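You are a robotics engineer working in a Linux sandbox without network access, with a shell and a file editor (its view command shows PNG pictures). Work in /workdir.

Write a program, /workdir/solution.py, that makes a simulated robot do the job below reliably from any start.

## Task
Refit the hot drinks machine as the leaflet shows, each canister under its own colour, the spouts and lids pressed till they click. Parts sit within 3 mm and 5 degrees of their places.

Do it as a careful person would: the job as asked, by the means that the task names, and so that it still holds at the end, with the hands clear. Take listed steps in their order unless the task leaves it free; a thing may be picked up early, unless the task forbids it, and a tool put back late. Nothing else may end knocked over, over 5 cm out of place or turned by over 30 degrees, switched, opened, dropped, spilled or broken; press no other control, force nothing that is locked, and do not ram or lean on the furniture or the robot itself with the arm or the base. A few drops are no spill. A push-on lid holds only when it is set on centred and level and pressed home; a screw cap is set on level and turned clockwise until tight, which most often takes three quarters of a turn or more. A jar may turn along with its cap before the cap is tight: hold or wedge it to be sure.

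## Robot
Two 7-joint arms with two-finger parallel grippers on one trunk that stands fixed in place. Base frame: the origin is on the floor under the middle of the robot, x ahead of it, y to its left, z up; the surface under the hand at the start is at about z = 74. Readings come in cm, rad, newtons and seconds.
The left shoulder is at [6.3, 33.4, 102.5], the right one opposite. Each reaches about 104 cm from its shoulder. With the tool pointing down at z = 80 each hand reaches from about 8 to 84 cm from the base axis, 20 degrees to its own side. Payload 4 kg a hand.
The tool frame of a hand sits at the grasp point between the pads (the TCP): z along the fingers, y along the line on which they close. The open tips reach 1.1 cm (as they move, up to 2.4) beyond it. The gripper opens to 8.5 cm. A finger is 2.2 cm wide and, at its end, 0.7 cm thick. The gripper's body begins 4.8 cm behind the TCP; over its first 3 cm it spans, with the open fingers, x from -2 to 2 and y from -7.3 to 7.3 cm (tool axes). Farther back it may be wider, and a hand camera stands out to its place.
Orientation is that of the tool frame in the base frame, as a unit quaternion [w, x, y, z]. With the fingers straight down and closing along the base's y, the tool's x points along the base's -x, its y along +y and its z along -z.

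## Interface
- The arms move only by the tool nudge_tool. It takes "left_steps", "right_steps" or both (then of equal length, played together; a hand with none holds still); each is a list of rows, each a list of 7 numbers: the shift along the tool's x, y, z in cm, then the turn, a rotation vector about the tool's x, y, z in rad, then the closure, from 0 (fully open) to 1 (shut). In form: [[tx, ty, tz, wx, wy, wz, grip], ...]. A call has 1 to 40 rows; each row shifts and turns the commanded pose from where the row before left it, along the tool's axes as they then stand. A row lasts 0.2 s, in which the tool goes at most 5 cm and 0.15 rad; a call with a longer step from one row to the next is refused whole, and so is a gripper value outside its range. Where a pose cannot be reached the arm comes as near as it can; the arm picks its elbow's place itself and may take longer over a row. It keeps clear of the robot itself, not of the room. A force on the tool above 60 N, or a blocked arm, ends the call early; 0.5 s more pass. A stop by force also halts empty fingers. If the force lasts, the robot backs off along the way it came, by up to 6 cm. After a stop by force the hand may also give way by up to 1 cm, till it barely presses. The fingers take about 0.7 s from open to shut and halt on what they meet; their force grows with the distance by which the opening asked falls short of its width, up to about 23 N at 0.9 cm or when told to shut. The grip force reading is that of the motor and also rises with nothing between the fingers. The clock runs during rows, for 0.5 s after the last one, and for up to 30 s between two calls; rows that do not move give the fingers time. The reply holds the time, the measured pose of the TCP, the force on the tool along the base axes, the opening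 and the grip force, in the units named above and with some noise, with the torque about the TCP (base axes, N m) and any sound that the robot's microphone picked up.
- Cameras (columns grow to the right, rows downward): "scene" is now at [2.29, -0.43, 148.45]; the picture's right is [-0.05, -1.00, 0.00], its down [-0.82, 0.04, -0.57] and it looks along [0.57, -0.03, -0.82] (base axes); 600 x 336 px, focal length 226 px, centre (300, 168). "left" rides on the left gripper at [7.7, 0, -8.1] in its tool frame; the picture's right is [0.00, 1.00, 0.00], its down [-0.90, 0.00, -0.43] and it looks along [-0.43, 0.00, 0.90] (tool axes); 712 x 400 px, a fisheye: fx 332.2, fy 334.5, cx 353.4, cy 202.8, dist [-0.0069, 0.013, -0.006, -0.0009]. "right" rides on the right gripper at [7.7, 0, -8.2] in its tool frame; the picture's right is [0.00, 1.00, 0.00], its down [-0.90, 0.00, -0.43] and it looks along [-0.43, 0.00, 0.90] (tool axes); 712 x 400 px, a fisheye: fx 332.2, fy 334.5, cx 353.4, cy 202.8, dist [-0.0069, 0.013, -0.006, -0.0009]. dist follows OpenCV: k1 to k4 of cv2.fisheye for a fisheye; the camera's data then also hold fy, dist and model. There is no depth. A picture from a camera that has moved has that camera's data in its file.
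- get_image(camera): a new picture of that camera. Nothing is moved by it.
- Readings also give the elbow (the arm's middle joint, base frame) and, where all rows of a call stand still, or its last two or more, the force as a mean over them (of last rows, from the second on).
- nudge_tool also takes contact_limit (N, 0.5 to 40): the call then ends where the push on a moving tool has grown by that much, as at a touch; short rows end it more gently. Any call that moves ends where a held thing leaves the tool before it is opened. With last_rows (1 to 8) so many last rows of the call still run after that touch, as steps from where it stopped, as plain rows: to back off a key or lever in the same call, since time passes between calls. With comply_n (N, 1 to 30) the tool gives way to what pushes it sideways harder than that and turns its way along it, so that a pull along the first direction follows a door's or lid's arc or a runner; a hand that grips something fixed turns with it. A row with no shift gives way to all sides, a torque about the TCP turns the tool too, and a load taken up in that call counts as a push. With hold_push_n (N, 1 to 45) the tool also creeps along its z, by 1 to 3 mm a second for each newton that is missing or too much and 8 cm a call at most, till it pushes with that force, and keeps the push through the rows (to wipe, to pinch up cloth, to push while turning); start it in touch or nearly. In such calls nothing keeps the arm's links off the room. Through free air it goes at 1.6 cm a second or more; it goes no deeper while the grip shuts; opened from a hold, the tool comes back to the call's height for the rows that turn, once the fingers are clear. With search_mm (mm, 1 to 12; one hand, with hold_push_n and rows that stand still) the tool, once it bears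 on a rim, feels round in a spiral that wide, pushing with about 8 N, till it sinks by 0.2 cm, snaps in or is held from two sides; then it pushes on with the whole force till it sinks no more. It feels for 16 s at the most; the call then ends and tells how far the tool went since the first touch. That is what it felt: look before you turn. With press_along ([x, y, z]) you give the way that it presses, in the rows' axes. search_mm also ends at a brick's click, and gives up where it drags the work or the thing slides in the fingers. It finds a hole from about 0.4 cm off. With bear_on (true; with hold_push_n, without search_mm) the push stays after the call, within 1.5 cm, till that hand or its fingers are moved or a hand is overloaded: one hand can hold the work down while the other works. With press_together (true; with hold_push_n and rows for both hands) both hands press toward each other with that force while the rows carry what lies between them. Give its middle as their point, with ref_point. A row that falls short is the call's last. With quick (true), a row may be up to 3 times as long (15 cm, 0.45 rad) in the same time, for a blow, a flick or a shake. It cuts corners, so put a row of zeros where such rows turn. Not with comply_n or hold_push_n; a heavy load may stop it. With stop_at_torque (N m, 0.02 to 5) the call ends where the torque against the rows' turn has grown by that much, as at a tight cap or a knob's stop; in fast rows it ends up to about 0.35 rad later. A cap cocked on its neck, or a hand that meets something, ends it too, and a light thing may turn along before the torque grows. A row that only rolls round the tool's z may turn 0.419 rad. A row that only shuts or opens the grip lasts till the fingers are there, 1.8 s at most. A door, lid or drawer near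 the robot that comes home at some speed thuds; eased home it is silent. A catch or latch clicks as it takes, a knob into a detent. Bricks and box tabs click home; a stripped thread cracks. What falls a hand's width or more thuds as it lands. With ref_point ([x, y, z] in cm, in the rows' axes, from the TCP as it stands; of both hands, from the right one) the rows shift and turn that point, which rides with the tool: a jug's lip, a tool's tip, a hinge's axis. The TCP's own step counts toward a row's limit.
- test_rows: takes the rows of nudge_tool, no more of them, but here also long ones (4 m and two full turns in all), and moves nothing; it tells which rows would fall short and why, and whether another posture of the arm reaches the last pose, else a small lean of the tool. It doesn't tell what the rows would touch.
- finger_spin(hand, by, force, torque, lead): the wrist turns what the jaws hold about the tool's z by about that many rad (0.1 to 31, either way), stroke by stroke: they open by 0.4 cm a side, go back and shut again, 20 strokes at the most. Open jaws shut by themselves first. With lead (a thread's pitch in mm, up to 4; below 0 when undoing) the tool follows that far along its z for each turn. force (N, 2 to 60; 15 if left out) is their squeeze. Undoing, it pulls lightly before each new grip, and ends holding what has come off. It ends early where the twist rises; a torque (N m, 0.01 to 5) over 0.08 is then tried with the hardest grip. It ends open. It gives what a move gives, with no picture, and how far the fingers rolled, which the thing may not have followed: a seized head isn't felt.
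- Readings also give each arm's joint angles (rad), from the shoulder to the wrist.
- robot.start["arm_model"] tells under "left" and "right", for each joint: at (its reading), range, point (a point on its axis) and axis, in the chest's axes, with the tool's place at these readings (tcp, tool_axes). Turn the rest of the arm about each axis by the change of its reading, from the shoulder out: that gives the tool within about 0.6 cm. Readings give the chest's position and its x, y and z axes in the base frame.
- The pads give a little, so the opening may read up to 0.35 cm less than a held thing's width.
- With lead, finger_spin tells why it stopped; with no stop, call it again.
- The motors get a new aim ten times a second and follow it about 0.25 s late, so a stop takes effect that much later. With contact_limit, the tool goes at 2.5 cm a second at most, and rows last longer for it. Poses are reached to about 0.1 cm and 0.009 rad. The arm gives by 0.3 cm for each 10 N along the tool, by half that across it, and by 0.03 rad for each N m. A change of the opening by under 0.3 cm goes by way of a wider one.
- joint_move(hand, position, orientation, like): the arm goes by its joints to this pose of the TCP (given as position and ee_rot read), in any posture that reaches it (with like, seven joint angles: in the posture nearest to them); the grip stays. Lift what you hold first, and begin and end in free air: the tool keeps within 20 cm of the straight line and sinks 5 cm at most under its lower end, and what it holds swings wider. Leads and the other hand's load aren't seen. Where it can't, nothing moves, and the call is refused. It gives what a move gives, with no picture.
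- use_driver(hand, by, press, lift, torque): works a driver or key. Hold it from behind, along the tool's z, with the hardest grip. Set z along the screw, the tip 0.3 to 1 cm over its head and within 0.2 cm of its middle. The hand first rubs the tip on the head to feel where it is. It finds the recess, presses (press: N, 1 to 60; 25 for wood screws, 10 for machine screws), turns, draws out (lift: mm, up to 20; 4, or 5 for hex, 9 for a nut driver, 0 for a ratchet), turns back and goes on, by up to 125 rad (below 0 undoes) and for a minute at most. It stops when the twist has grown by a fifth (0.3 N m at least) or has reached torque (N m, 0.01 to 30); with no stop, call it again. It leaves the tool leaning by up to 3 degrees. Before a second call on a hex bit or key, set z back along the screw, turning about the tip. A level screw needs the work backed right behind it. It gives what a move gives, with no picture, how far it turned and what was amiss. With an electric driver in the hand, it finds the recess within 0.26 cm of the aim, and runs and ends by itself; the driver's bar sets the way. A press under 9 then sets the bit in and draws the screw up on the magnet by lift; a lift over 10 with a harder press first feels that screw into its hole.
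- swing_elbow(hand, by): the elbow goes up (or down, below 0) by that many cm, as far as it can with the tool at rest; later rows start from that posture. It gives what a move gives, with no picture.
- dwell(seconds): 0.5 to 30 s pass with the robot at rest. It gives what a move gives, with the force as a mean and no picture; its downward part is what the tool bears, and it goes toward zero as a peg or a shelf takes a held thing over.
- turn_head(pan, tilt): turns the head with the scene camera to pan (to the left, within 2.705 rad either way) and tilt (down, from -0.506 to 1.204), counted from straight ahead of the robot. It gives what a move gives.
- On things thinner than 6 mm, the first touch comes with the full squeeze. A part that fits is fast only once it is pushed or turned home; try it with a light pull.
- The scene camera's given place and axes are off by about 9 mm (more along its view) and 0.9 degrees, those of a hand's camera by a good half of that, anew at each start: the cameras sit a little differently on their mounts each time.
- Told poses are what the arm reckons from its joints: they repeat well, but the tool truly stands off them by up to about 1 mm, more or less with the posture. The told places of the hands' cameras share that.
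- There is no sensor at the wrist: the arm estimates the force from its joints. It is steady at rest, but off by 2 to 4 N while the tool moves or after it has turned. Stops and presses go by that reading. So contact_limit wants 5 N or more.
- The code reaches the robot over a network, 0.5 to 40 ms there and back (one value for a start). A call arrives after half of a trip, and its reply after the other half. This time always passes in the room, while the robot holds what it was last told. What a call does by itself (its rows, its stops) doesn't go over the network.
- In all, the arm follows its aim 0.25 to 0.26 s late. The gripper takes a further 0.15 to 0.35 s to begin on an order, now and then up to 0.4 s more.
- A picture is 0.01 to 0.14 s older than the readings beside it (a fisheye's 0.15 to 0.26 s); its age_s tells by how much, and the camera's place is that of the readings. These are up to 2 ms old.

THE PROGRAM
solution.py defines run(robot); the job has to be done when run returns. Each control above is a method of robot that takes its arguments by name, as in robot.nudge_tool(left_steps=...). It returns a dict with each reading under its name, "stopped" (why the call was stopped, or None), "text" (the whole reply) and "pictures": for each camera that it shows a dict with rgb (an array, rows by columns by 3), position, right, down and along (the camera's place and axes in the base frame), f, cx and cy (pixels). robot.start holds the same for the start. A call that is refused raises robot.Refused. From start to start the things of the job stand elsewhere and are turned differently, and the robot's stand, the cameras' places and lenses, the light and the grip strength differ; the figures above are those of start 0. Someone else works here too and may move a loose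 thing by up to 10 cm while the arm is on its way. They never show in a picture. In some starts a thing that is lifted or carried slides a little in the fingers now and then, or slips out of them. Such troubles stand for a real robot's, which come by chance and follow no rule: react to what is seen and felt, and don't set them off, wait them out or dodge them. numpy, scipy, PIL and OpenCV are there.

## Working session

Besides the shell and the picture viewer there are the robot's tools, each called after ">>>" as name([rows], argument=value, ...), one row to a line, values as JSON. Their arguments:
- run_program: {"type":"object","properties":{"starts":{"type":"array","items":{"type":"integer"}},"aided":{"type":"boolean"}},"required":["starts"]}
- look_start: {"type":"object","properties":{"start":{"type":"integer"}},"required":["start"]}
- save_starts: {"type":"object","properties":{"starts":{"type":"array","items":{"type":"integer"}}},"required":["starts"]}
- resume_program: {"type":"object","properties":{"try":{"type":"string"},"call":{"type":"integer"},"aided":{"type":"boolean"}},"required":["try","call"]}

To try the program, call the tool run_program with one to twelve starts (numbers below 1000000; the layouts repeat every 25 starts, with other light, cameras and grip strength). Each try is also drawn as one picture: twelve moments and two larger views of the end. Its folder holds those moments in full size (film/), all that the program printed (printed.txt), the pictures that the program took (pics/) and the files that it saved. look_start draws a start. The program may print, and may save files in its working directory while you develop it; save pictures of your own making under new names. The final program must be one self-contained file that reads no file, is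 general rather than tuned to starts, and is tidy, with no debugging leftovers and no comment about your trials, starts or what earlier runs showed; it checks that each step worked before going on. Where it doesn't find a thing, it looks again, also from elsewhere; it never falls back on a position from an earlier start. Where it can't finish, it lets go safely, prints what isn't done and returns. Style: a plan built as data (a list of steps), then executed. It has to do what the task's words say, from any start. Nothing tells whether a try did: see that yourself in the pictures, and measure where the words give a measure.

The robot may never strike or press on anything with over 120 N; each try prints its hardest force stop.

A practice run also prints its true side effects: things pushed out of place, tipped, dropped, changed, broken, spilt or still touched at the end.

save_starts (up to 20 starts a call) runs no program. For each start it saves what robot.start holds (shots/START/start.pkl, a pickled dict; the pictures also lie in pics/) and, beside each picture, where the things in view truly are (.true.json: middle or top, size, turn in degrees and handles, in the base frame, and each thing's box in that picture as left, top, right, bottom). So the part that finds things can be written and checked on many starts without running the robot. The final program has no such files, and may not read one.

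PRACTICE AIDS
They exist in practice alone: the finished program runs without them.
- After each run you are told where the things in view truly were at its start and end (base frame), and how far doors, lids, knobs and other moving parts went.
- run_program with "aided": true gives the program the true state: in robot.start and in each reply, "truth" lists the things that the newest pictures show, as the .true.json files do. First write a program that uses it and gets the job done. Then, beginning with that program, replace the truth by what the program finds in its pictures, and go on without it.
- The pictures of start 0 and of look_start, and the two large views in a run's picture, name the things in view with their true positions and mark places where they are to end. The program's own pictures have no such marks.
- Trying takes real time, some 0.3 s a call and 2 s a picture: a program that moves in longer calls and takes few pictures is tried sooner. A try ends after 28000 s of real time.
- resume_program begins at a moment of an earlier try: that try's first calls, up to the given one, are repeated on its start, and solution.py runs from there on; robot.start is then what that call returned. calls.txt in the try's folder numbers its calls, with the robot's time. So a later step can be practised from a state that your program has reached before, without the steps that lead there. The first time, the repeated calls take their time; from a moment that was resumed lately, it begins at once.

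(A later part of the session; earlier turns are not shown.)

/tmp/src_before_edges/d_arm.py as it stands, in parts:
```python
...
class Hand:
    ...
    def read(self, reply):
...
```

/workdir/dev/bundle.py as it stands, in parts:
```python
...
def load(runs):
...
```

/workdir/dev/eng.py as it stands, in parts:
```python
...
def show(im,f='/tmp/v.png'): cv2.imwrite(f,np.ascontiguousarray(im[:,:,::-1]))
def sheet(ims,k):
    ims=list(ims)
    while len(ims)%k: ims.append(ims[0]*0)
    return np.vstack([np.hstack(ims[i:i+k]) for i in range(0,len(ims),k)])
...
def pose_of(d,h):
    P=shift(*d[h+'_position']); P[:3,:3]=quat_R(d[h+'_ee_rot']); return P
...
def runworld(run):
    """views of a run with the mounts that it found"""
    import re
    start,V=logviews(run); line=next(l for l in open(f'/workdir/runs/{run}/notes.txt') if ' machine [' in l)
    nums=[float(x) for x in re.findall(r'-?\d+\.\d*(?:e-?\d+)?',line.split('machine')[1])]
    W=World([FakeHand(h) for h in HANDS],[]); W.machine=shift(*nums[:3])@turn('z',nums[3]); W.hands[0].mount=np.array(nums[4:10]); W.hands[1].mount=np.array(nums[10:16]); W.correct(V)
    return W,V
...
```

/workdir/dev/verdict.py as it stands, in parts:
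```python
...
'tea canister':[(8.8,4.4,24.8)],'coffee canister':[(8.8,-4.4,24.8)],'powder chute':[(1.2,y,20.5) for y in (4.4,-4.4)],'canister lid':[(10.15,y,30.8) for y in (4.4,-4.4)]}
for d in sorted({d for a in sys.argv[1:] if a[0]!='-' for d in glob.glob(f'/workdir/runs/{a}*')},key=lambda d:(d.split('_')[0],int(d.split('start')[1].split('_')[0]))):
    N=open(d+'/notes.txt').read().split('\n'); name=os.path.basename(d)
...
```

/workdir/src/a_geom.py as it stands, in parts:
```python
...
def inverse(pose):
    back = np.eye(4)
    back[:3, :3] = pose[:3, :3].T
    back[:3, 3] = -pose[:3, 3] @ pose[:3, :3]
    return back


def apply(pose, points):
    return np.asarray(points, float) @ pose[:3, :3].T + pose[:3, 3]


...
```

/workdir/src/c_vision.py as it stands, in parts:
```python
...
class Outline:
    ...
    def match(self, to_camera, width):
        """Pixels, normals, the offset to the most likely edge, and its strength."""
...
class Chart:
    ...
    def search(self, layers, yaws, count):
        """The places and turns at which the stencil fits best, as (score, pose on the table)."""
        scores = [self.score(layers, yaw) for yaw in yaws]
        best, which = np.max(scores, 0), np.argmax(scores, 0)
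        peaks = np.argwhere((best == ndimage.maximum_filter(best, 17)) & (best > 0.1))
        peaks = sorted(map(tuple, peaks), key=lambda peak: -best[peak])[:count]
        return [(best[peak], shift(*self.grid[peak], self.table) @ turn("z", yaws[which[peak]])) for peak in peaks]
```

```bash
cd /workdir; sed -n 40,200p dev/eng.py
```

```text
np.set_printoptions(suppress=True, linewidth=200, precision=3)
def unpack(r):
    if not isinstance(r, dict) or not r.get('pictures'): return r
    return {**r, 'pictures': {c: {**p, 'rgb': cv2.imdecode(p['rgb'],1)} for c, p in r['pictures'].items()}}
def loadlog(run):
    run=f'/workdir/runs/{run}'
    start,log=pickle.load(open(run+'/log.pkl','rb'))
    return unpack(start),[(n,k,unpack(r)) for n,k,r in log]
class Replay:
    class Refused(Exception): pass
    def __init__(s,run): s.start,s.log=loadlog(run); s.i=0
    def __getattr__(s,name):
        def call(**k):
            n,kk,r=s.log[s.i]; s.i+=1
            assert n==name,(s.i,n,name)
            if isinstance(r,tuple): raise s.Refused(r[1])
            return r
        return call
class Kin:
    """kinematic stand-in for the robot: no pictures but those of the start"""
    class Refused(Exception): pass
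    def __init__(s,start):
        s.start=start; s.state={k:v for k,v in start.items() if k!='pictures'}; s.A={h:Arm(start,h) for h in HANDS}; s.rowcount=0; s.trace=[]
        s.P={h:pose_of(start,h) for h in HANDS}
    def put(s,h,P,q):
        s.P[h]=P; s.state={**s.state,h+'_position':list(P[:3,3]),h+'_ee_rot':list(np.roll(Rotation.from_matrix(P[:3,:3]).as_quat(),1)),h+'_joint angles':list(q),'stopped':None}
    def nudge_tool(s,**k):
        for h in HANDS:
            if h+'_steps' not in k: continue
            P=s.P[h]; q=np.array(s.state[h+'_joint angles'])
            for r in k[h+'_steps']:
                assert np.linalg.norm(r[:3])<=5 and np.linalg.norm(r[3:6])<=.15,r
                P=P@twist(np.array(r[:6])); (q,),(ok,)=s.A[h].solve(P,q,10,0.0); s.rowcount+=1; s.trace.append((h,P,q))
                if not ok: print('KIN short',h,np.round(q,2))
            s.put(h,P,q); s.state[h+'_grip_width']=8.5*(1-r[6])
        return s.state
    def test_rows(s,**k): return {'text':'every row is in reach'}
    def joint_move(s,hand,position,orientation,like):
        s.put(hand,s.A[hand].forward(like)[0][0],like); return s.state
    def get_image(s,camera): return s.start
def logviews(run):
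    start,log=loadlog(run); last=start
    V=[View(start['pictures'][h],h,pose_of(start,h),start[h+'_grip_width']) for h in HANDS]
    for v in V: v.truth=start.get('truth'); v.call=0
    for i,(n,k,r) in enumerate(log):
        if isinstance(r,tuple): continue
        if n=='get_image':
            h=k['camera']; v=View(r['pictures'][h],h,pose_of(last,h),last[h+'_grip_width']); v.truth=r.get('truth'); v.call=i+1; v.joints=last[h+'_joint angles']; v.age=r['pictures'][h].get('age_s'); V.append(v)
        elif 'left_position' in r: last=r
    return start,V
class FakeHand:
    def __init__(s,n): s.name=n; s.mount=np.zeros(6)
def calibrated(run,n=12):
    start,V=logviews(run); W=World([FakeHand(h) for h in HANDS],[HOLDER,TRAY,GRILLE,TEA,COFFEE]+[SPOUT,FUNNEL,TRAP,CHUTE,LID]*2); any(W.find_machine(v) for v in V[:2])
    import io,contextlib
    with contextlib.redirect_stdout(io.StringIO()):
        for v in V[:n]: W.correct([v]); W.calibrate(v)
    W.correct(V); return W,V
RUNS=['011_start%d'%s for s in (2,4,5,7,8,9,17,18,20,22)]+['010_start1']
def surveyed(run):
    start,V=logviews(run); W=World([FakeHand(h) for h in HANDS],[HOLDER,TRAY,GRILLE,TEA,COFFEE]+[SPOUT,FUNNEL,TRAP,CHUTE,LID]*2); W.machine,m=pickle.load(open(f'/workdir/dev/cal_{run}.pkl','rb'))
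    for h,x in zip(W.hands,m): h.mount=x
    W.correct(V); return W,V
def truths(V):
    T={}
    for v in V:
        for t in v.truth or []:
            if 'size' in t: T[(t['name'],tuple(t['centre']))]=t
    return list(T.values())
KINDOF={'drip tray':TRAY,'drip grille':GRILLE,'whipper spout':SPOUT,'mixing funnel':FUNNEL,'steam trap':TRAP,'tea canister':TEA,'coffee canister':COFFEE,'powder chute':CHUTE,'canister lid':LID,'spout holder':HOLDER}
def truepose(t):
    k=KINDOF[t['name']]; c=t['centre']; P=shift(c[0],c[1],t['foot_top_z'][0])@turn('z',t['yaw']+90)
    if k in (TEA,COFFEE): P=P@shift(1.35)
    if k is CHUTE: P=P@shift(-1.2)
    if k is SPOUT and t['tilt']>45: P=shift(*c)@turn('z',t['yaw'])@turn('x' if t['tilt']<135 else 'y',t['tilt'])@shift(0,0,-2.3)
    return k,P
def shottruth(s):
    T={}
    for f in glob.glob(f'/workdir/shots/{s}/pics/*.true.json'):
        for t in json.load(open(f))['things']:
            if t['name'] in KINDOF: T[tuple(t['centre'])]=t
    return list(T.values())
def runworld(run):
    """views of a run with the mounts that it found"""
    import re
    start,V=logviews(run); line=next(l for l in open(f'/workdir/runs/{run}/notes.txt') if ' machine [' in l)
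    nums=[float(x) for x in re.findall(r'-?\d+\.\d*(?:e-?\d+)?',line.split('machine')[1])]
    W=World([FakeHand(h) for h in HANDS],[]); W.machine=shift(*nums[:3])@turn('z',nums[3]); W.hands[0].mount=np.array(nums[4:10]); W.hands[1].mount=np.array(nums[10:16]); W.correct(V)
    return W,V
def tposes(v,kind): return [truepose(t)[1] for t in v.truth or [] if KINDOF.get(t['name']) is kind]
def wire(view,bodies,k=2,gamma=.6):
    im=(255*(view.rgb/255.)**gamma).astype(np.uint8); im=cv2.resize(im,None,fx=k,fy=k,interpolation=cv2.INTER_CUBIC)
    for (solids,pose),col in zip(bodies,[(255,0,0),(0,255,0),(0,160,255),(255,255,0)]*5):
        for s in solids:
            P=apply(pose,s.points); e=view.pose[:3,3]; d=np.linalg.norm(P-e,axis=1)
            hit=first_hit([*bodies,view.fingers()],e,unit(P-e))[0]
            for p in view.project(P[hit>d-0.05]): cv2.circle(im,tuple(int(v) for v in np.round(((p+.5)*k-.5)*4)),5,col,-1,cv2.LINE_AA,2)
    return im[::-1,::-1]
def snapshots(run):
    out=[]
    with open(f'/workdir/runs/{run}/worlds.pkl','rb') as f:
        while f.peek(1): out.append(pickle.load(f))
    return out
def restore(run,call,robot=None):
    """the job as it stood at the last snapshot up to that call"""
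    S=[s for s in snapshots(run) if s['call']<=call][-1]; start=unpack(pickle.load(open(f'/workdir/runs/{run}/log.pkl','rb'))[0])
    J=Job(robot or Kin(start),PLAN); W=J.world; W.machine,W.worktop=S['machine'],S['worktop']; J.planner.failures=S['failures']; W.room=room_shape(S.get('leaflet',22.5))
    for p,(n,pose,st) in zip(W.parts,S['parts']): p.pose=pose; p.step=None if st is None else PLAN[st]
    for h,d in zip(W.hands,S['hands']):
        h.pose,h.joints,h.mount,h.opening,h.closure=d['pose'],d['joints'],d['mount'],d['opening'],d['closure']; h.load=None if d['load'] is None else W.parts[d['load']]; h.grasp=d['grasp'] and Grasp(*d['grasp'])
        if robot is None: J.robot.put(h.name,h.pose,h.joints)
    return J
def snapshot(*a): pass
```

```bash
cd /workdir; ls runs; dev/py verdict.py 014; grep -n -B12 -A25 "TROUBLE" runs/014_start25/notes.txt | cut -c1-220 | head -150
```

```text
002_start1
004_start0
005_start0
006_start0
007_start0
008_start0
009_start0
010_start1
010_start18
010_start7
011_start17
011_start18
011_start2
011_start20
011_start22
011_start4
011_start5
011_start7
011_start8
011_start9
012_start0
012_start2
013_start0
013_start16
013_start3
013_start6
014_start25
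014_start29
014_start30
014_start31
014_start32
014_start33
014_start43
014_start44
014_start25 seated 14 [] moves 16 felt 1 slid 5 real 1277 s, sim 754 s, calls 399 
       261 #131 TROUBLE stopped in row 9 (right hand): the held thing left the tool; the commanded pose is now the measured one
       660 #350 TROUBLE the lid doesn't go in
014_start29 seated 14 [] moves 18 felt 1 slid 1 real 1493 s, sim 922 s, calls 419 
       293 #135 moved? spout 0.45 42 [ 75.1 -11.4  74.5] False
       293 #135 TROUBLE the spout has been moved
       617 #280 TROUBLE the tea canister has been moved
       680 #301 TROUBLE the tea canister has been moved
014_start30 seated 14 [] moves 16 felt 1 slid 1 real 1447 s, sim 898 s, calls 423 
       296 #138 TROUBLE the spout can't be set down as it is held
014_start31 seated 3 [] moves 3 felt 0 slid 0 real 806 s, sim 486 s, calls 220 
014_start32 seated 14 [] moves 18 felt 0 slid 0 real 1519 s, sim 940 s, calls 452 
       358 #153 TROUBLE the grille can't be set down as it is held
       719 #334 TROUBLE the fingers met something at the tea canister
       728 #337 moved? tea canister 0.14 193 [46.2 55.7 74. ] True
       728 #337 TROUBLE the tea canister has been moved
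014_start33 seated 14 [] moves 16 felt 1 slid 0 real 1364 s, sim 828 s, calls 388 
014_start43 seated 14 [] moves 18 felt 0 slid 0 real 1479 s, sim 921 s, calls 421 
       317 #142 TROUBLE no free way for the right hand
       378 #173 moved? spout 0.04 43 [44.4 -2.8 74.1] True
014_start44 seated 0 [] moves 1 felt 0 slid 1 real 614 s, sim 352 s, calls 176 
       218 #105 TROUBLE the drip tray doesn't go in
96- 231 #117 aim [0.06 0.03 0.19] [0.05 0.06]
97- 236 #118 touch [-0.06 -0.04  0.08] [ 0.1 -1.2 -0.1] True
98- 239 #119 press [-0.06 -0.04  0.08] [-1.2 -1.1 -0.6] True
99- 242 #122 register 0.86 244 [-0.073  0.047 -0.04   0.     0.002  0.001]
100- 242 #122 inspect spout 34 level 0.85 [-0.02 -0.    0.    0.    0.    0.  ] free 0.85 [-0.03  0.02  0.07  0.01 -0.   -0.  ] ERR -0.06 -0.01 0.03 yaw 0 tilt 0
101- 242 #122 move spout right True 0.4 -30/0 0/0 3.2 5.2 5.2
102- 242 #122 posture [ 0.26   1.016 -1.244  1.014  0.944  1.618  1.951] [0.687 0.737 0.003 1.042 0.003 1.359 2.462]
103- 252 #125 travel right 16 [0.26 0.26] None
104- 252 #126 observe spout 0.79 34 [-0.07 -0.03  0.01  0.    0.    0.  ] ERR 0.03 -0.06 -0.03 yaw 0 tilt 0
105- 257 #128 close 0.86 42 [-0.04  0.03  0.1   0.    0.    0.  ] ERR -0.01 -0.03 0.07 yaw 0 tilt 0
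106- 258 #129 grip right spout 3.16 [-0.7  0.3  0.5]
107- 258 #130 held 0.78 42 [ 0.03 -0.04  0.    0.    0.    0.  ] ERR 0.04 -0.11 -0.03 yaw 0 tilt 0
108: 261 #131 TROUBLE stopped in row 9 (right hand): the held thing left the tool; the commanded pose is now the measured one
109- 265 #136 found spout [ 66.77 -37.88  74.05] 0 1.0 0.83 34
110- 265 #136 move spout right True 0.4 -30/0 0/0 3.2 5.2 5.2
111- 270 #139 travel right 1 [0.07 0.21] None
112- 270 #140 observe spout 0.72 34 [0.03 0.04 0.02 0.   0.   0.  ] ERR -0.00 -0.04 0.07 yaw 0 tilt 0
113- 274 #142 close 0.81 42 [-0.01 -0.02  0.05  0.    0.    0.  ] ERR -0.01 -0.07 0.13 yaw 0 tilt 0
114- 276 #143 grip right spout 3.16 [-1.1 -0.7 -0.8]
115- 276 #144 held 0.77 42 [0.05 0.02 0.   0.   0.   0.  ] ERR 0.06 -0.05 -0.03 yaw 0 tilt 0
116- 284 #147 travel right 15 [0.21 0.29] None
117- 284 #148 register 0.89 209 [-0.05   0.08  -0.026  0.     0.     0.001]
118- 284 #148 load spout 42 firm 0.37 [ 0.01 -0.    0.01 -0.    0.   -0.  ] loose 0.77 [ 0.09 -0.01  0.13  0.    0.    0.  ] ERR -0.10 0.02 0.07 yaw 0 tilt 0
119- 286 #150 register 0.93 165 [-0.03   0.036 -0.084  0.     0.001  0.   ]
120- 286 #150 load spout 42 firm 0.57 [-0.01 -0.01 -0.01 -0.   -0.   -0.  ] loose 0.59 [-0.   -0.01 -0.02 -0.   -0.   -0.  ] ERR -0.12 -0.03 0.03 yaw 0 tilt 0
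121- 286 #150 aim [ 0.15 -0.    0.17] [0.08 0.06]
122- 291 #151 touch [-0.02 -0.02  0.02] [-1.  -0.7 -0.9] True
123- 294 #152 press [-0.02 -0.02  0.02] [-0.2 -0.3  0.7] True
124- 297 #155 register 0.92 206 [-0.022  0.063 -0.051  0.     0.     0.001]
125- 297 #155 inspect spout 34 level 0.85 [-0.01 -0.    0.    0.    0.    0.  ] free 0.83 [-0.03  0.02  0.07  0.01 -0.    0.  ] ERR -0.03 -0.01 0.03 yaw 0 tilt 0
126- 297 #155 move funnel right True 0.1 -15/0 0/0 5.65 7.7 7.7
127- 304 #158 travel right 9 [0.08 0.35] None
128- 304 #159 observe funnel 0.81 108 [-0.02 -0.05  0.    0.    0.    0.  ] ERR -0.03 -0.04 0.03 yaw 0 tilt 0
129- 308 #161 close 0.8 109 [ 0.01 -0.01  0.    0.    0.    0.  ] ERR -0.02 -0.05 0.03 yaw 0 tilt 0
130- 310 #162 grip right funnel 5.64 [ 0.8 -0.6  1.3]
131- 310 #163 held 0.73 110 [ 0.   -0.04  0.    0.    0.    0.  ] ERR -0.04 -0.08 0.03 yaw 0 tilt 0
132- 317 #166 travel right 12 [0.09 0.26] None
133- 317 #167 register 0.9 206 [-0.068  0.038 -0.07   0.     0.001  0.001]
--
297- 644 #339 slid
298- 648 #342 travel left 1 [0.05 0.26] None
299- 648 #343 register 0.64 85 [ 0.027 -0.008 -0.008 -0.001 -0.002 -0.   ]
300- 648 #343 load lid 41 firm 0.49 [-0.02  0.02 -0.   -0.   -0.    0.  ] loose 0.72 [-0.06 -0.03  0.37  0.02 -0.06 -0.  ] ERR -0.09 -0.15 0.64 yaw -0 tilt 5
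301- 648 #343 base tea canister 0.53 79 [-0.04 -0.    0.  ] ERR -0.12 0.03 0.08 yaw 0 tilt 0
302- 651 #345 register 0.62 98 [ 0.192 -0.035 -0.036 -0.001 -0.005  0.001]
303- 651 #345 load lid 38 firm 0.52 [ 0.   -0.01 -0.    0.    0.   -0.  ] loose 0.67 [-0.14  0.01 -0.14 -0.    0.12  0.02] ERR 0.02 -0.16 0.78 yaw -1 tilt 1
304- 651 #345 slid
305- 656 #348 travel left 1 [0.1  0.29] None
306- 656 #349 register 0.66 91 [ 0.001 -0.004  0.012 -0.001 -0.001  0.   ]
307- 656 #349 load lid 39 firm 0.44 [ 0.01 -0.    0.   -0.    0.    0.  ] loose 0.66 [ 0.27 -0.02  0.13  0.02 -0.21 -0.03] ERR 0.07 -0.12 0.78 yaw 0 tilt 8
308- 656 #349 slid
309: 660 #350 TROUBLE the lid doesn't go in
310- 661 #352 load lid 49 firm 0.52 [-0.01 -0.02 -0.    0.   -0.   -0.  ] loose 0.88 [-0.24 -0.11  0.51  0.01  0.07  0.01] ERR -0.19 0.01 0.19 yaw 0 tilt 4
311- 666 #354 travel left 14 [0.19 0.28] None
312- 673 #359 observe lid 0.87 49 [ 0.03 -0.04  0.    0.    0.    0.  ] ERR -0.15 0.05 -0.02 yaw 0 tilt 0
313- 673 #359 move lid left True 1.5 0/16 0/16 1.4 3.4 3.4
314- 684 #362 travel left 29 [0.05 0.18] None
315- 684 #363 observe lid 0.92 64 [-0.12  0.11  0.    0.    0.   -0.  ] ERR -0.02 -0.06 -0.02 yaw 0 tilt 0
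316- 688 #365 close 0.88 40 [-0.05 -0.02  0.    0.    0.    0.  ] ERR 0.03 -0.04 -0.02 yaw 0 tilt 0
317- 689 #366 grip left lid 1.4 [ 0.1 -1.1  0.9]
318- 689 #367 held 0.81 50 [ 0.06 -0.11  0.   -0.   -0.    0.01] ERR 0.04 -0.06 -0.02 yaw 1 tilt 0
319- 696 #370 travel left 14 [0.14 0.15] None
320- 696 #371 register 0.84 129 [ 0.034  0.053  0.     0.002 -0.002  0.   ]
321- 696 #371 load lid 51 firm 0.75 [ 0.   -0.01 -0.01  0.    0.    0.  ] loose 0.77 [ 0.   -0.   -0.07  0.01 -0.01  0.  ] ERR 0.01 -0.02 -0.01 yaw 0 tilt 0
322- 696 #371 base tea canister 0.89 140 [0.01 0.01 0.  ] ERR -0.11 0.04 0.08 yaw -1 tilt 0
323- 699 #373 register 0.81 108 [ 0.016  0.065  0.006  0.002 -0.001  0.   ]
324- 699 #373 load lid 50 firm 0.77 [-0.    0.01  0.    0.    0.    0.  ] loose 0.77 [-0.01  0.01  0.01  0.    0.    0.  ] ERR -0.02 0.03 0.07 yaw 0 tilt 0
325- 699 #373 base tea canister 0.88 126 [0.01 0.   0.  ] ERR -0.10 0.04 0.08 yaw -1 tilt 0
326- 699 #373 aim [-0.17  0.02 -0.02] [0.03 0.11]
327- 702 #374 touch [0.08 0.01 0.01] [-0.2  1.1 -0.5] True
328- 705 #375 press [ 0.06  0.02 -0.01] [-0.5  0.9 13.5] True
329- 709 #378 register 0.81 147 [ 0.014  0.076 -0.01   0.002 -0.     0.002]
330- 709 #378 inspect lid 62 level 0.87 [ 0.01  0.04  0.    0.    0.   -0.  ] free 0.88 [-0.03  0.04  0.02  0.    0.01 -0.  ] ERR 0.01 0.07 -0.02 yaw 0 tilt 0
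331- 709 #378 move lid left True 2.5 171/-24 -179/-24 1.4 3.4 3.4
332- 709 #378 posture [ 0.332  0.597 -0.538  0.871  0.48   1.522  2.414] [0.567 0.545 0.01  0.887 0.138 1.467 2.585]
333- 721 #381 travel left 33 [0.15 0.12] None
334- 721 #382 observe lid 0.91 53 [-0.12 -0.    0.    0.    0.    0.01] ERR -0.17 0.05 0.08 yaw 0 tilt 0
```

```bash
cd /workdir; sed -n 272,297p runs/014_start25/notes.txt | cut -c1-220; cat > /tmp/p.py <<'EOF'
from eng import *
run=sys.argv[1]; calls=[int(c) for c in sys.argv[2:]]
W,V=runworld(run)
ims=[]
for c in calls:
    v=min(V,key=lambda v:abs(v.call-c)); im=(255*(v.rgb/255.)**.7).astype(np.uint8)[::-1,::-1].copy(); cv2.putText(im,str(v.call),(60,30),0,1,(255,0,0),2); ims.append(im)
show(sheet(ims,2))
EOF
cp /tmp/p.py dev/pics.py; dev/py pics.py 014_start25 327 331 337 343 349 352
```

```text
 613 #317 observe lid 0.9 57 [ 0.06 -0.14  0.    0.    0.    0.  ] ERR -0.12 -0.05 0.08 yaw 1 tilt 0
 617 #319 close 0.83 38 [-0.    0.01  0.    0.    0.   -0.  ] ERR -0.13 -0.05 0.08 yaw 0 tilt 0
 618 #320 grip left lid 1.4 [-1.5  2.4  0.3]
 618 #321 held 0.85 48 [-0.01  0.06  0.    0.   -0.    0.  ] ERR -0.08 -0.04 -0.02 yaw 1 tilt 0
 627 #324 travel left 19 [0.16 0.37] None
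 627 #325 register 0.54 63 [ 0.029 -0.013 -0.009 -0.001 -0.002  0.   ]
 627 #325 load lid 44 firm 0.62 [ 0.   -0.02 -0.01  0.    0.   -0.  ] loose 0.75 [-0.13 -0.03 -0.14  0.   -0.    0.  ] ERR -0.13 -0.01 0.08 yaw 0 tilt 0
 627 #325 base tea canister 0.0 0 [0. 0. 0.] ERR -0.08 0.03 0.08 yaw 0 tilt 0
 630 #327 register 0.6 110 [ 0.191 -0.013 -0.013 -0.    -0.004 -0.   ]
 630 #327 load lid 45 firm 0.65 [ 0.02 -0.02  0.    0.    0.   -0.  ] loose 0.74 [ 0.02  0.02 -0.41 -0.02  0.09  0.01] ERR 0.04 -0.06 0.47 yaw -0 tilt 0
 630 #327 slid
 634 #330 travel left 1 [0.07 0.26] None
 634 #331 register 0.67 85 [ 0.033 -0.019 -0.016 -0.001 -0.002  0.   ]
 634 #331 load lid 46 firm 0.57 [-0.01  0.02 -0.   -0.   -0.    0.  ] loose 0.76 [-0.06 -0.03  0.42  0.02 -0.07 -0.01] ERR -0.13 0.05 0.06 yaw 0 tilt 5
 634 #331 slid
 640 #334 travel left 1 [0.04 0.17] None
 640 #335 register 0.67 84 [-0.002 -0.003 -0.008 -0.001 -0.002 -0.   ]
 640 #335 load lid 47 firm 0.68 [ 0.01 -0.02  0.01  0.    0.   -0.  ] loose 0.75 [ 0.04 -0.01  0.    0.   -0.01 -0.  ] ERR -0.11 0.05 0.07 yaw 0 tilt 1
 640 #335 base tea canister 0.0 0 [0. 0. 0.] ERR -0.08 0.03 0.08 yaw 0 tilt 0
 643 #337 register 0.56 92 [ 0.01  -0.001 -0.025 -0.    -0.002  0.001]
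 643 #337 load lid 39 firm 0.59 [-0.01  0.05 -0.   -0.   -0.    0.  ] loose 0.76 [ 0.01  0.1  -0.36 -0.02  0.05  0.01] ERR -0.20 -0.05 0.45 yaw -0 tilt 1
 643 #337 base tea canister 0.0 0 [0. 0. 0.] ERR -0.08 0.03 0.08 yaw 0 tilt 0
 643 #337 aim [ 0.1   0.06 -0.31] [0.36 3.15]
 644 #339 register 0.61 100 [ 0.193 -0.015 -0.028 -0.    -0.005  0.   ]
 644 #339 load lid 41 firm 0.62 [ 0.02 -0.02 -0.    0.    0.   -0.  ] loose 0.74 [ 0.19  0.06 -0.61 -0.02  0.01 -0.01] ERR 0.09 -0.20 1.04 yaw -1 tilt 4
 644 #339 slid
```

View /tmp/v.png

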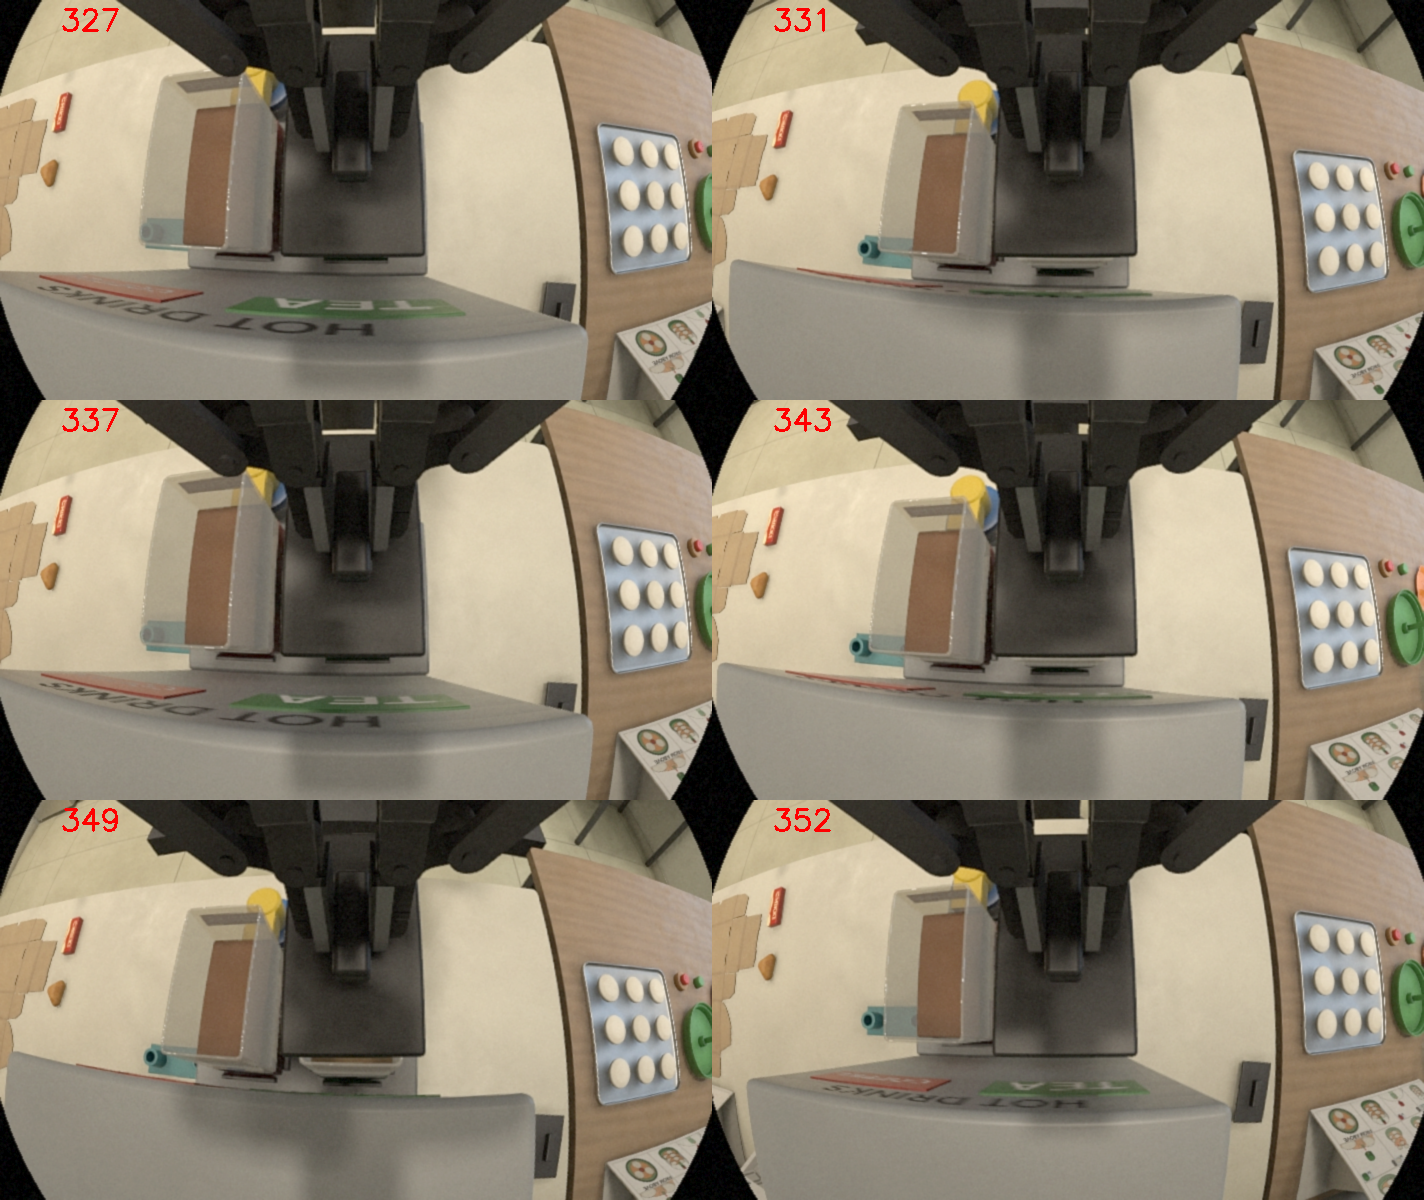

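```bash
cd /workdir; cat > dev/slides.py <<'EOF'
from eng import *
import re,os
NAME={'drip tray':'drip tray','grille':'drip grille','spout':'whipper spout','funnel':'mixing funnel','steam trap':'steam trap','tea canister':'tea canister','coffee canister':'coffee canister','chute':'powder chute','lid':'canister lid'}
for d in sorted({d for a in sys.argv[1:] for d in glob.glob(f'/workdir/runs/{a}*')}):
    run=os.path.basename(d); log=pickle.load(open(d+'/log.pkl','rb'))[1]; N=open(d+'/notes.txt').read().split('\n')
    def at(call,hand,kind):
        r=log[call-1][2]; last=next(x[2] for x in log[:call-1][::-1] if isinstance(x[2],dict) and 'left_position' in x[2]); P=pose_of(last,hand)
        T=[t for t in r.get('truth') or [] if t['name']==NAME[kind]]
        if not T: return None
        t=min(T,key=lambda t:np.linalg.norm(t['centre']-P[:3,3])); return apply(inverse(P),t['centre']),t['tilt'],last[hand+'_grip_width'],np.degrees(np.arccos(-P[2,2]))
    ref=None
    for l in N:
        m=re.match(r' *\d+ #(\d+) (\w+) (.*)',l)
        if not m: continue
        call,w,rest=int(m[1]),m[2],m[3]
        if w=='grip': hand=rest.split()[0]; kind=re.match(r'\w+ ([a-z ]+) ',rest)[1]
        if w=='held': ref=at(call,hand,kind); held=rest.split()[0]
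        if w=='load' and ref is not None:
            a=at(call,hand,kind)
            if a is None: continue
            f,lo=(float(re.search(x+r' ([\d.]+)',rest)[1]) for x in ('firm','loose')); e=a[0]-ref[0]
            if np.linalg.norm(e)>0.2 or lo>f+0.08: print(run[4:],call,kind,'true',np.round(e,2),'tilt',ref[1],a[1],'lean %.0f %.0f'%(ref[3],a[3]),'held',held,'firm',f,'loose',lo,re.findall(r'\[.*?\]',rest)[1].replace('  ',' '))
            ref=a
EOF
dev/py slides.py 013 014
```

```text
start0 48 drip tray true [-0.05 -0.01 -0.04] tilt 0 7 lean 0 8 held 0.71 firm 0.49 loose 0.71 [-0.43 -0.1  0.51 0.01 0.02 0.01]
start0 143 spout true [-0.05  0.04  0.02] tilt 0 0 lean 0 0 held 0.51 firm 0.58 loose 0.69 [-0.1  0.03 0.07 0.  -0.01 0. ]
start0 219 steam trap true [0.   0.01 0.04] tilt 0 0 lean 8 8 held 0.77 firm 0.69 loose 0.77 [-0.07 0.04 0.02 -0.  0.02 0. ]
start0 240 tea canister true [-0.01  0.03  0.01] tilt 0 0 lean 8 8 held 0.76 firm 0.76 loose 0.87 [-0.09 -0.16 -0.05 0.  0.02 -0. ]
start0 284 chute true [ 0.04 -0.09 -0.01] tilt 0 0 lean 0 1 held 0.72 firm 0.54 loose 0.66 [-0.06 -0.06 -0.02 0.01 0.  0.04]
start0 303 chute true [ 0.04  0.   -0.07] tilt 0 0 lean 0 0 held 0.68 firm 0.55 loose 0.69 [ 0.15 -0.05 -0.  0.01 0.01 0.04]
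start0 322 lid true [-0.05  0.01 -0.  ] tilt 0 0 lean 16 16 held 0.86 firm 0.51 loose 0.82 [-0.12 0.12 -0.02 -0.03 -0.01 -0. ]
start16 51 drip tray true [-0.   -0.04  0.01] tilt 0 7 lean 0 8 held 0.78 firm 0.47 loose 0.76 [ 0.02 0.1  0.19 -0.01 0.01 0.01]
start16 125 spout true [-0.04 -0.05  0.01] tilt 2 1 lean 0 0 held 0.47 firm 0.54 loose 0.64 [-0.01 -0.03 0.03 0.02 -0.01 -0. ]
start16 238 coffee canister true [ 0.11  0.03 -0.08] tilt 0 0 lean 24 24 held 0.7 firm 0.71 loose 0.85 [ 0.2  0.08 -0.09 -0.  0.  -0. ]
start16 258 chute true [0.02 0.01 0.07] tilt 0 0 lean 0 0 held 0.68 firm 0.54 loose 0.63 [-0.07 -0.03 -0.04 0.01 -0.  0.02]
start16 304 lid true [0.02 0.05 0.01] tilt 0 0 lean 16 16 held 0.64 firm 0.72 loose 0.82 [-0.01 0.01 0.07 -0.  -0.01 0. ]
start16 326 lid true [ 0.03  0.02 -0.08] tilt 0 0 lean 8 8 held 0.47 firm 0.47 loose 0.7 [-0.01 0.05 0.08 -0.01 -0.02 0.01]
start3 132 grille true [ 0.08 -0.06  0.02] tilt 6 1 lean 46 40 held 0.53 firm 0.44 loose 0.6 [-0.36 -0.04 0.14 0.  0.04 -0.01]
start3 172 spout true [-0.09  0.05 -0.03] tilt 0 0 lean 8 8 held 0.71 firm 0.58 loose 0.67 [-0.01 0.07 -0.06 0.  -0.  -0. ]
start3 191 funnel true [-0.05  0.03 -0.04] tilt 0 0 lean 0 0 held 0.52 firm 0.3 loose 0.66 [-0.37 -0.08 0.02 -0.  -0.01 0. ]
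start3 208 funnel true [ 0.02  0.   -0.05] tilt 0 0 lean 16 16 held 0.48 firm 0.52 loose 0.64 [ 0.07 -0.04 0.17 0.02 -0.  -0.01]
start3 246 steam trap true [ 0.03  0.11 -0.03] tilt 0 0 lean 16 16 held 0.8 firm 0.6 loose 0.8 [ 0.01 0.14 -0.03 -0.01 0.06 -0. ]
start3 318 chute true [ 0.04 -0.06  0.04] tilt 0 0 lean 0 0 held 0.69 firm 0.52 loose 0.65 [ 0.23 -0.07 -0.01 0.  0.01 0.01]
start3 337 lid true [-0.06  0.03  0.06] tilt 0 0 lean 8 8 held 0.8 firm 0.36 loose 0.65 [-0.11 -0.1 -0.03 0.02 -0.03 -0.01]
start3 355 lid true [-0.06 -0.02  0.02] tilt 0 0 lean 8 8 held 0.79 firm 0.41 loose 0.81 [-0.15 -0.1  0.08 0.03 -0.  -0. ]
start25 48 drip tray true [-0.11  0.01  0.08] tilt 0 8 lean 0 8 held 0.8 firm 0.7 loose 0.82 [-0.04 -0.01 0.13 -0.01 0.  -0. ]
start25 115 spout true [-0.01 -0.04  0.3 ] tilt 1 0 lean 0 0 held 0.77 firm 0.34 loose 0.8 [0.08 0.  0.16 0.  0.  0. ]
start25 148 spout true [-0.02  0.03  0.25] tilt 0 0 lean 0 0 held 0.77 firm 0.37 loose 0.77 [ 0.09 -0.01 0.13 0.  0.  0. ]
start25 286 chute true [-0.06  0.03 -0.  ] tilt 0 0 lean 0 0 held 0.83 firm 0.58 loose 0.68 [ 0.21 -0.06 0.03 0.01 -0.02 0.02]
start25 306 chute true [ 0.02 -0.   -0.02] tilt 0 0 lean nan 0 held 0.83 firm 0.57 loose 0.79 [ 0.29 -0.02 -0.02 -0.01 -0.01 -0.02]
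start25 325 lid true [0.05 0.05 0.02] tilt 0 0 lean 16 16 held 0.85 firm 0.62 loose 0.75 [-0.13 -0.03 -0.14 0.  -0.  0. ]
start25 327 lid true [-0.03 -0.02 -0.01] tilt 0 0 lean 16 16 held 0.85 firm 0.65 loose 0.74 [ 0.02 0.02 -0.41 -0.02 0.09 0.01]
start25 331 lid true [0.02 0.07 0.  ] tilt 0 5 lean 16 11 held 0.85 firm 0.57 loose 0.76 [-0.06 -0.03 0.42 0.02 -0.07 -0.01]
start25 337 lid true [0.04 0.01 0.06] tilt 1 1 lean 15 15 held 0.85 firm 0.59 loose 0.76 [ 0.01 0.1 -0.36 -0.02 0.05 0.01]
start25 339 lid true [ 0.01 -0.04 -0.05] tilt 1 4 lean 15 12 held 0.85 firm 0.62 loose 0.74 [ 0.19 0.06 -0.61 -0.02 0.01 -0.01]
start25 343 lid true [ 0.    0.   -0.04] tilt 4 5 lean 12 12 held 0.85 firm 0.49 loose 0.72 [-0.06 -0.03 0.37 0.02 -0.06 -0. ]
start25 345 lid true [-0.08  0.02  0.05] tilt 5 1 lean 12 15 held 0.85 firm 0.52 loose 0.67 [-0.14 0.01 -0.14 -0.  0.12 0.02]
start25 349 lid true [-0.   -0.03  0.01] tilt 1 8 lean 15 8 held 0.85 firm 0.44 loose 0.66 [ 0.27 -0.02 0.13 0.02 -0.21 -0.03]
start25 352 lid true [0.08 0.   0.01] tilt 8 4 lean 8 20 held 0.85 firm 0.52 loose 0.88 [-0.24 -0.11 0.51 0.01 0.07 0.01]
start29 120 spout true [-0.1  -0.02 -0.04] tilt 1 1 lean 0 0 held 0.7 firm 0.63 loose 0.82 [-0.02 0.16 -0.1 -0.01 0.01 0. ]
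start29 185 spout true [-0.06 -0.   -0.02] tilt 4 4 lean 8 8 held 0.39 firm 0.45 loose 0.67 [ 0.1  0.01 -0.26 0.02 0.  -0.01]
start29 187 spout true [-0.02 -0.02 -0.01] tilt 4 3 lean 8 8 held 0.39 firm 0.67 loose 0.77 [ 0.21 -0.  -0.13 0.  -0.05 -0. ]
start29 313 tea canister true [-0.01  0.   -0.1 ] tilt 0 0 lean 16 16 held 0.76 firm 0.62 loose 0.81 [ 0.1  0.06 -0.05 -0.02 -0.05 -0.01]
start29 317 tea canister true [0.04 0.09 0.07] tilt 0 3 lean 16 19 held 0.76 firm 0.79 loose 0.88 [-0.14 0.1 -0.17 0.02 0.05 0.01]
start29 374 chute true [-0.   -0.06  0.  ] tilt 0 0 lean 8 7 held 0.76 firm 0.59 loose 0.71 [ 0.18 0.04 -0.01 -0.  -0.  0. ]
start29 391 lid true [-0.11  0.06  0.09] tilt 0 0 lean 16 16 held 0.85 firm 0.55 loose 0.82 [-0.14 0.07 -0.08 -0.01 -0.  -0.01]
start30 62 drip tray true [0.   0.2  0.02] tilt 0 8 lean 0 8 held 0.76 firm 0.52 loose 0.76 [-0.37 -0.04 -0.04 -0.02 -0.03 -0. ]
start30 269 steam trap true [-0.04 -0.16 -0.01] tilt 0 0 lean 0 0 held 0.84 firm 0.72 loose 0.81 [ 0.12 0.06 -0.04 0.01 -0.01 0. ]
start30 308 tea canister true [ 0.04  0.01 -0.09] tilt 0 0 lean 8 8 held 0.84 firm 0.76 loose 0.88 [ 0.15 -0.16 -0.1  0.  0.02 0. ]
start30 389 lid true [-0.09  0.04 -0.  ] tilt 0 0 lean 16 16 held 0.84 firm 0.56 loose 0.76 [-0.18 0.1 -0.09 -0.03 -0.  -0. ]
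start30 412 lid true [-0.05  0.09 -0.08] tilt 0 0 lean 16 16 held 0.89 firm 0.66 loose 0.83 [-0.07 -0.06 -0.07 0.02 -0.01 0. ]
start32 93 drip tray true [-0.04  0.1   0.02] tilt 0 8 lean 8 12 held 0.86 firm 0.64 loose 0.82 [ 0.06 -0.13 -0.27 0.04 -0.02 0. ]
start32 123 grille true [-0.08 -0.03  0.26] tilt 0 0 lean 8 8 held 0.89 firm 0.59 loose 0.92 [-0.07 -0.04 0.27 0.  0.01 0. ]
start32 155 grille true [-0.03  0.03  0.3 ] tilt 9 8 lean 14 14 held 0.81 firm 0.52 loose 0.88 [-0.15 0.02 0.41 0.01 -0.02 0. ]
start32 207 spout true [-0.01 -0.01 -0.06] tilt 0 0 lean 0 0 held 0.78 firm 0.58 loose 0.67 [ 0.05 0.07 0.04 -0.  0.01 -0. ]
start32 385 chute true [0.06 0.02 0.05] tilt 0 0 lean 8 8 held 0.85 firm 0.56 loose 0.88 [ 0.2  0.08 -0.03 0.01 0.01 0.01]
start32 421 lid true [-0.02 -0.13  0.26] tilt 0 0 lean 0 0 held 0.82 firm 0.25 loose 0.67 [ 0.23 0.08 -0.09 -0.  0.03 0.01]
start32 423 lid true [0.06 0.06 0.06] tilt 0 2 lean 0 2 held 0.82 firm 0.35 loose 0.82 [-0.15 -0.06 0.22 0.01 -0.02 0. ]
start32 441 lid true [0.01 0.01 0.06] tilt 0 0 lean 0 0 held 0.87 firm 0.59 loose 0.8 [ 0.17 0.03 -0.06 -0.  0.  0. ]
start33 135 spout true [-0.01  0.04 -0.01] tilt 90 90 lean 0 1 held 0.65 firm 0.56 loose 0.8 [ 0.19 0.07 -0.15 0.  0.01 0.01]
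start33 157 spout true [ 0.06 -0.07 -0.07] tilt 89 1 lean 52 38 held 0.73 firm 0.3 loose 0.74 [ 0.24 0.09 -0.02 -0.01 -0.01 0.01]
start33 317 chute true [ 0.01 -0.02 -0.06] tilt 0 0 lean 0 0 held 0.74 firm 0.62 loose 0.77 [ 0.28 0.12 -0.02 -0.01 -0.04 -0.03]
start33 336 chute true [-0.02 -0.07  0.05] tilt 0 0 lean 8 8 held 0.87 firm 0.44 loose 0.74 [ 0.17 0.16 -0.04 -0.03 0.01 -0.03]
start43 56 drip tray true [ 0.21 -0.    0.05] tilt 0 8 lean 0 8 held 0.76 firm 0.71 loose 0.73 [ 0.06 0.11 -0.08 -0.02 -0.  -0.02]
start43 122 spout true [0.11 0.11 0.  ] tilt 0 0 lean 0 1 held 0.76 firm 0.72 loose 0.82 [-0.09 -0.04 -0.07 0.  0.01 -0. ]
start43 144 spout true [ 0.03 -0.02  0.07] tilt 180 180 lean 45 45 held 0.67 firm 0.68 loose 0.78 [ 0.2  0.01 -0.15 -0.  -0.01 -0.01]
start43 356 chute true [-0.16 -0.09  0.01] tilt 0 1 lean 8 8 held 0.86 firm 0.56 loose 0.79 [ 0.3  0.06 -0.09 -0.01 -0.01 -0. ]
start43 412 lid true [-0.12 -0.13 -0.08] tilt 0 0 lean 16 16 held 0.73 firm 0.59 loose 0.83 [ 0.21 0.01 -0.09 0.  0.  -0. ]
start44 84 drip tray true [-0.05  0.01  0.04] tilt 0 8 lean 0 8 held 0.75 firm 0.58 loose 0.86 [-0.31 -0.1 -0.16 -0.02 -0.05 -0.01]/workdir/dev/slides.py:10: RuntimeWarning: invalid value encountered in arccos
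  t=min(T,key=lambda t:np.linalg.norm(t['centre']-P[:3,3])); return apply(inverse(P),t['centre']),t['tilt'],last[hand+'_grip_width'],np.degrees(np.arccos(-P[2,2]))
```

```bash
cd /workdir; cat src/a_geom.py | sed -n 1,200p; cat dev/errs.py; sed -n 1,40p dev/eng.py | head -12
```

```text
import collections
import functools
import itertools
from dataclasses import dataclass

import cv2
import numpy as np
from scipy import fft, ndimage, optimize
from scipy.spatial import ConvexHull
from scipy.spatial.transform import Rotation

TABLE = 74.0
HANDS = ("left", "right")


# ---------------------------------------------------------------- poses (4 x 4, cm and degrees)

def shift(x=0.0, y=0.0, z=0.0):
    pose = np.eye(4)
    pose[:3, 3] = x, y, z
    return pose


def turn(axis, degrees):
    pose = np.eye(4)
    pose[:3, :3] = Rotation.from_euler(axis, degrees, degrees=True).as_matrix()
    return pose


def twist(vector):
    """The pose of a shift (cm) and a rotation vector (rad)."""
    pose = shift(*vector[:3])
    pose[:3, :3] = Rotation.from_rotvec(vector[3:]).as_matrix()
    return pose


def untwist(pose):
    return np.r_[pose[:3, 3], Rotation.from_matrix(pose[:3, :3]).as_rotvec()]


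def inverse(pose):
    back = np.eye(4)
    back[:3, :3] = pose[:3, :3].T
    back[:3, 3] = -pose[:3, 3] @ pose[:3, :3]
    return back


def apply(pose, points):
    return np.asarray(points, float) @ pose[:3, :3].T + pose[:3, 3]


def unit(vectors):
    return vectors / (np.linalg.norm(vectors, axis=-1, keepdims=True) + 1e-12)


def apart(a, b):
    """Distance (cm) and angle (degrees) between two poses."""
    step = untwist(inverse(a) @ b)
    return np.linalg.norm(step[:3]), np.degrees(np.linalg.norm(step[3:]))


def yaw_of(pose):
    return np.degrees(np.arctan2(pose[1, 0], pose[0, 0]))


def heading_of(tool):
    return np.degrees(np.arctan2(-tool[..., 0, 1], tool[..., 1, 1]))


def wrap(degrees):
    return (degrees + 180) % 360 - 180


def pointing(heading=0.0, lean=0.0):
    """Fingers down and the camera toward the robot; lean tips the fingers away from the camera."""
    return turn("z", heading) @ turn("y", 180 - lean)


# ---------------------------------------------------------------- shapes

class Solid:
    """A convex piece in one paint, with points spread along its edges."""

    def __init__(self, corners, paint=None, spacing=0.5):
        self.corners, self.paint = np.array(corners, float), paint
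        hull = ConvexHull(self.corners)
        self.planes = np.unique(hull.equations.round(5), axis=0)
        self.triangles = self.corners[hull.simplices]
        self.middle = self.corners.mean(0)
        self.radius = np.linalg.norm(self.corners - self.middle, axis=1).max()
        ends, shares, faces = [], [], []
        for a, others in enumerate(hull.neighbors):
            for k, b in enumerate(others):
                normals = hull.equations[[a, b], :3]
                if a < b and normals[0] @ normals[1] < 0.9999:
                    pair = np.delete(hull.simplices[a], k)
                    count = max(1, round(np.linalg.norm(np.subtract(*self.corners[pair])) / spacing))
                    ends += [pair] * count
                    faces += [normals] * count
                    shares += list((np.arange(count) + 0.5) / count)
        self.ends, self.shares, self.faces = np.array(ends), np.array(shares)[:, None], np.array(faces)
        first, second = self.corners[self.ends[:, 0]], self.corners[self.ends[:, 1]]
        self.points, self.tangents = first + (second - first) * self.shares, unit(second - first)

    def gap(self, points):
        """How far points lie outside (at least); below zero inside."""
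        return (self.planes[:, :3] @ points.T + self.planes[:, 3:]).max(0)

    def hit(self, origin, rays):
        """How far along each ray the piece begins; infinite for a miss."""
        reach = np.full(len(rays), np.inf)
        to_middle = self.middle - origin
        near = to_middle @ to_middle - (rays @ to_middle) ** 2 < self.radius ** 2
        if near.any():
            slope = self.planes[:, :3] @ rays[near].T + 1e-12
            steps = -(self.planes[:, :3] @ origin + self.planes[:, 3])[:, None] / slope
            enter = np.where(slope < 0, steps, 0).max(0)
            leave = np.where(slope > 0, steps, np.inf).min(0)
            reach[near] = np.where(enter < leave, enter, np.inf)
        return reach


def box(xs, ys, zs, paint=None, spacing=0.5):
    return Solid(list(itertools.product(xs, ys, zs)), paint, spacing)


def lathe(profile, paint=None, at=(0, 0), sides=24):
    """A body of revolution about an upright axis; the profile lists (radius, height)."""
    angles = np.arange(sides) * 2 * np.pi / sides
    swell = 2 / (1 + np.cos(np.pi / sides))
    return Solid([(at[0] + swell * r * np.cos(a), at[1] + swell * r * np.sin(a), z)
                  for r, z in profile for a in angles], paint, 0.35)


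def first_hit(bodies, origin, rays):
    """Distance to the first of the bodies [(solids, pose)] along each ray, and that solid's paint."""
    reach, paint = np.full(len(rays), np.inf), np.full(len(rays), "", "U8")
    for solids, pose in bodies:
        start, directions = apply(inverse(pose), origin), rays @ pose[:3, :3]
        for solid in solids:
            distance = solid.hit(start, directions)
            paint[distance < reach] = solid.paint or "other"
            reach = np.minimum(reach, distance)
    return reach, paint


def skin(solids, spacing, radius=0.0):
    """Balls (x, y, z, radius) that cover the solids' faces."""
    points = [solid.corners for solid in solids]
    for solid in solids:
        for triangle in solid.triangles:
            count = int(np.linalg.norm(triangle - np.roll(triangle, 1, 0), axis=1).max() / spacing * 1.5) + 1
            shares = np.array([(i, j, count - i - j) for i in range(count + 1) for j in range(count + 1 - i)])
            points.append(shares @ triangle / count)
    corners, points = np.concatenate(points[:len(solids)]), np.concatenate(points)
    kept = np.unique(np.floor(points / spacing), axis=0, return_index=True)[1]
    points = np.r_[corners[::1 + len(corners) // 100], points[kept]]
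    return np.c_[points, np.full(len(points), radius)]


def carried(balls, poses):
    """The balls at each of the poses."""
    poses = np.reshape(poses, (-1, 4, 4))
    points = balls[:, :3] @ poses[:, :3, :3].transpose(0, 2, 1) + poses[:, None, :3, 3]
    return np.dstack([points, np.broadcast_to(balls[:, 3], points.shape[:2])])


@functools.lru_cache(maxsize=200)
def bounds(solids, pose):
    """The lowest and highest corners of boxes around the solids; the pose is given as bytes."""
    corners = [apply(np.frombuffer(pose).reshape(4, 4), solid.corners) for solid in solids]
    return [each.min(0) for each in corners], [each.max(0) for each in corners]


def clearance(balls, bodies, enough=3.0):
    """For each set of balls, the least gap to the bodies [(solids, pose)], counted up to enough."""
    least = np.full(len(balls), float(enough))
    points, radii = np.ascontiguousarray(np.moveaxis(balls[..., :3], 2, 0)), balls[..., 3]
    low, high = (points - radii).min(2).T - enough, (points + radii).max(2).T + enough
    for solids, pose in bodies:
        for solid, first, last in zip(solids, *bounds(tuple(solids), pose.tobytes())):
            sets = np.flatnonzero(((low < last) & (high > first)).all(1))
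            if len(sets):
                near = points[:, sets]
                rough = np.maximum(first[:, None, None] - near, near - last[:, None, None]).max(0) - radii[sets]
                rows, columns = np.nonzero(rough < least[sets, None])
                gaps = solid.gap(apply(inverse(pose), near[:, rows, columns].T)) - radii[sets[rows], columns]
                np.minimum.at(least, sets[rows], np.maximum(gaps, rough[rows, columns]))
    return least
import sys,glob,re,numpy as np
D={}
for f in [f for a in sys.argv[1:] for f in glob.glob(f'/workdir/runs/{a}*/notes.txt')]:
    kind=''
    for l in open(f):
        w=l.split()
        if w[2]=='move': kind=w[3][:6]
        m=re.search(r'ERR (\S+) (\S+) (\S+) yaw (\S+) tilt (\S+)',l)
        if m and w[2] in('observe','held','load','inspect','base'):
            sh=[float(x) for x in re.findall(r'(?:firm|loose|level|free) (\d\.\d+)',l)] or [float(re.search(r' (\d\.\d+) \d+ \[',l).group(1))]
            D.setdefault((kind,w[2]),[]).append([float(x) for x in m.groups()[:4]]+[max(sh),sh[-1]-sh[0]])
for k in sorted(D):
    a=np.array(D[k]); f=lambda v:' '.join('%5.2f'%x for x in v)
    print('%-7s%-8s n%3d med'%(*k,len(a)),f(np.median(a[:,:3],0)),'| p95',f(np.percentile(abs(a[:,:3]),95,0)),'| max',f(abs(a[:,:4]).max(0)),'| share',f(np.percentile(a[:,4],[0,50])),'| gain',f(np.percentile(a[:,5],[50,100])))
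import glob,pickle,json,sys
for _f in sorted(glob.glob('/workdir/src/[a-z]_*.py')): exec(compile(open(_f).read(),_f,'exec'))
from base import quat_R
def note(*a): print(*a)
def truth(*a): return ''
def show(im,f='/tmp/v.png'): cv2.imwrite(f,np.ascontiguousarray(im[:,:,::-1]))
def sheet(ims,k):
    ims=list(ims)
    while len(ims)%k: ims.append(ims[0]*0)
    return np.vstack([np.hstack(ims[i:i+k]) for i in range(0,len(ims),k)])
def oldviews(run,X=None):
    out=[]
```

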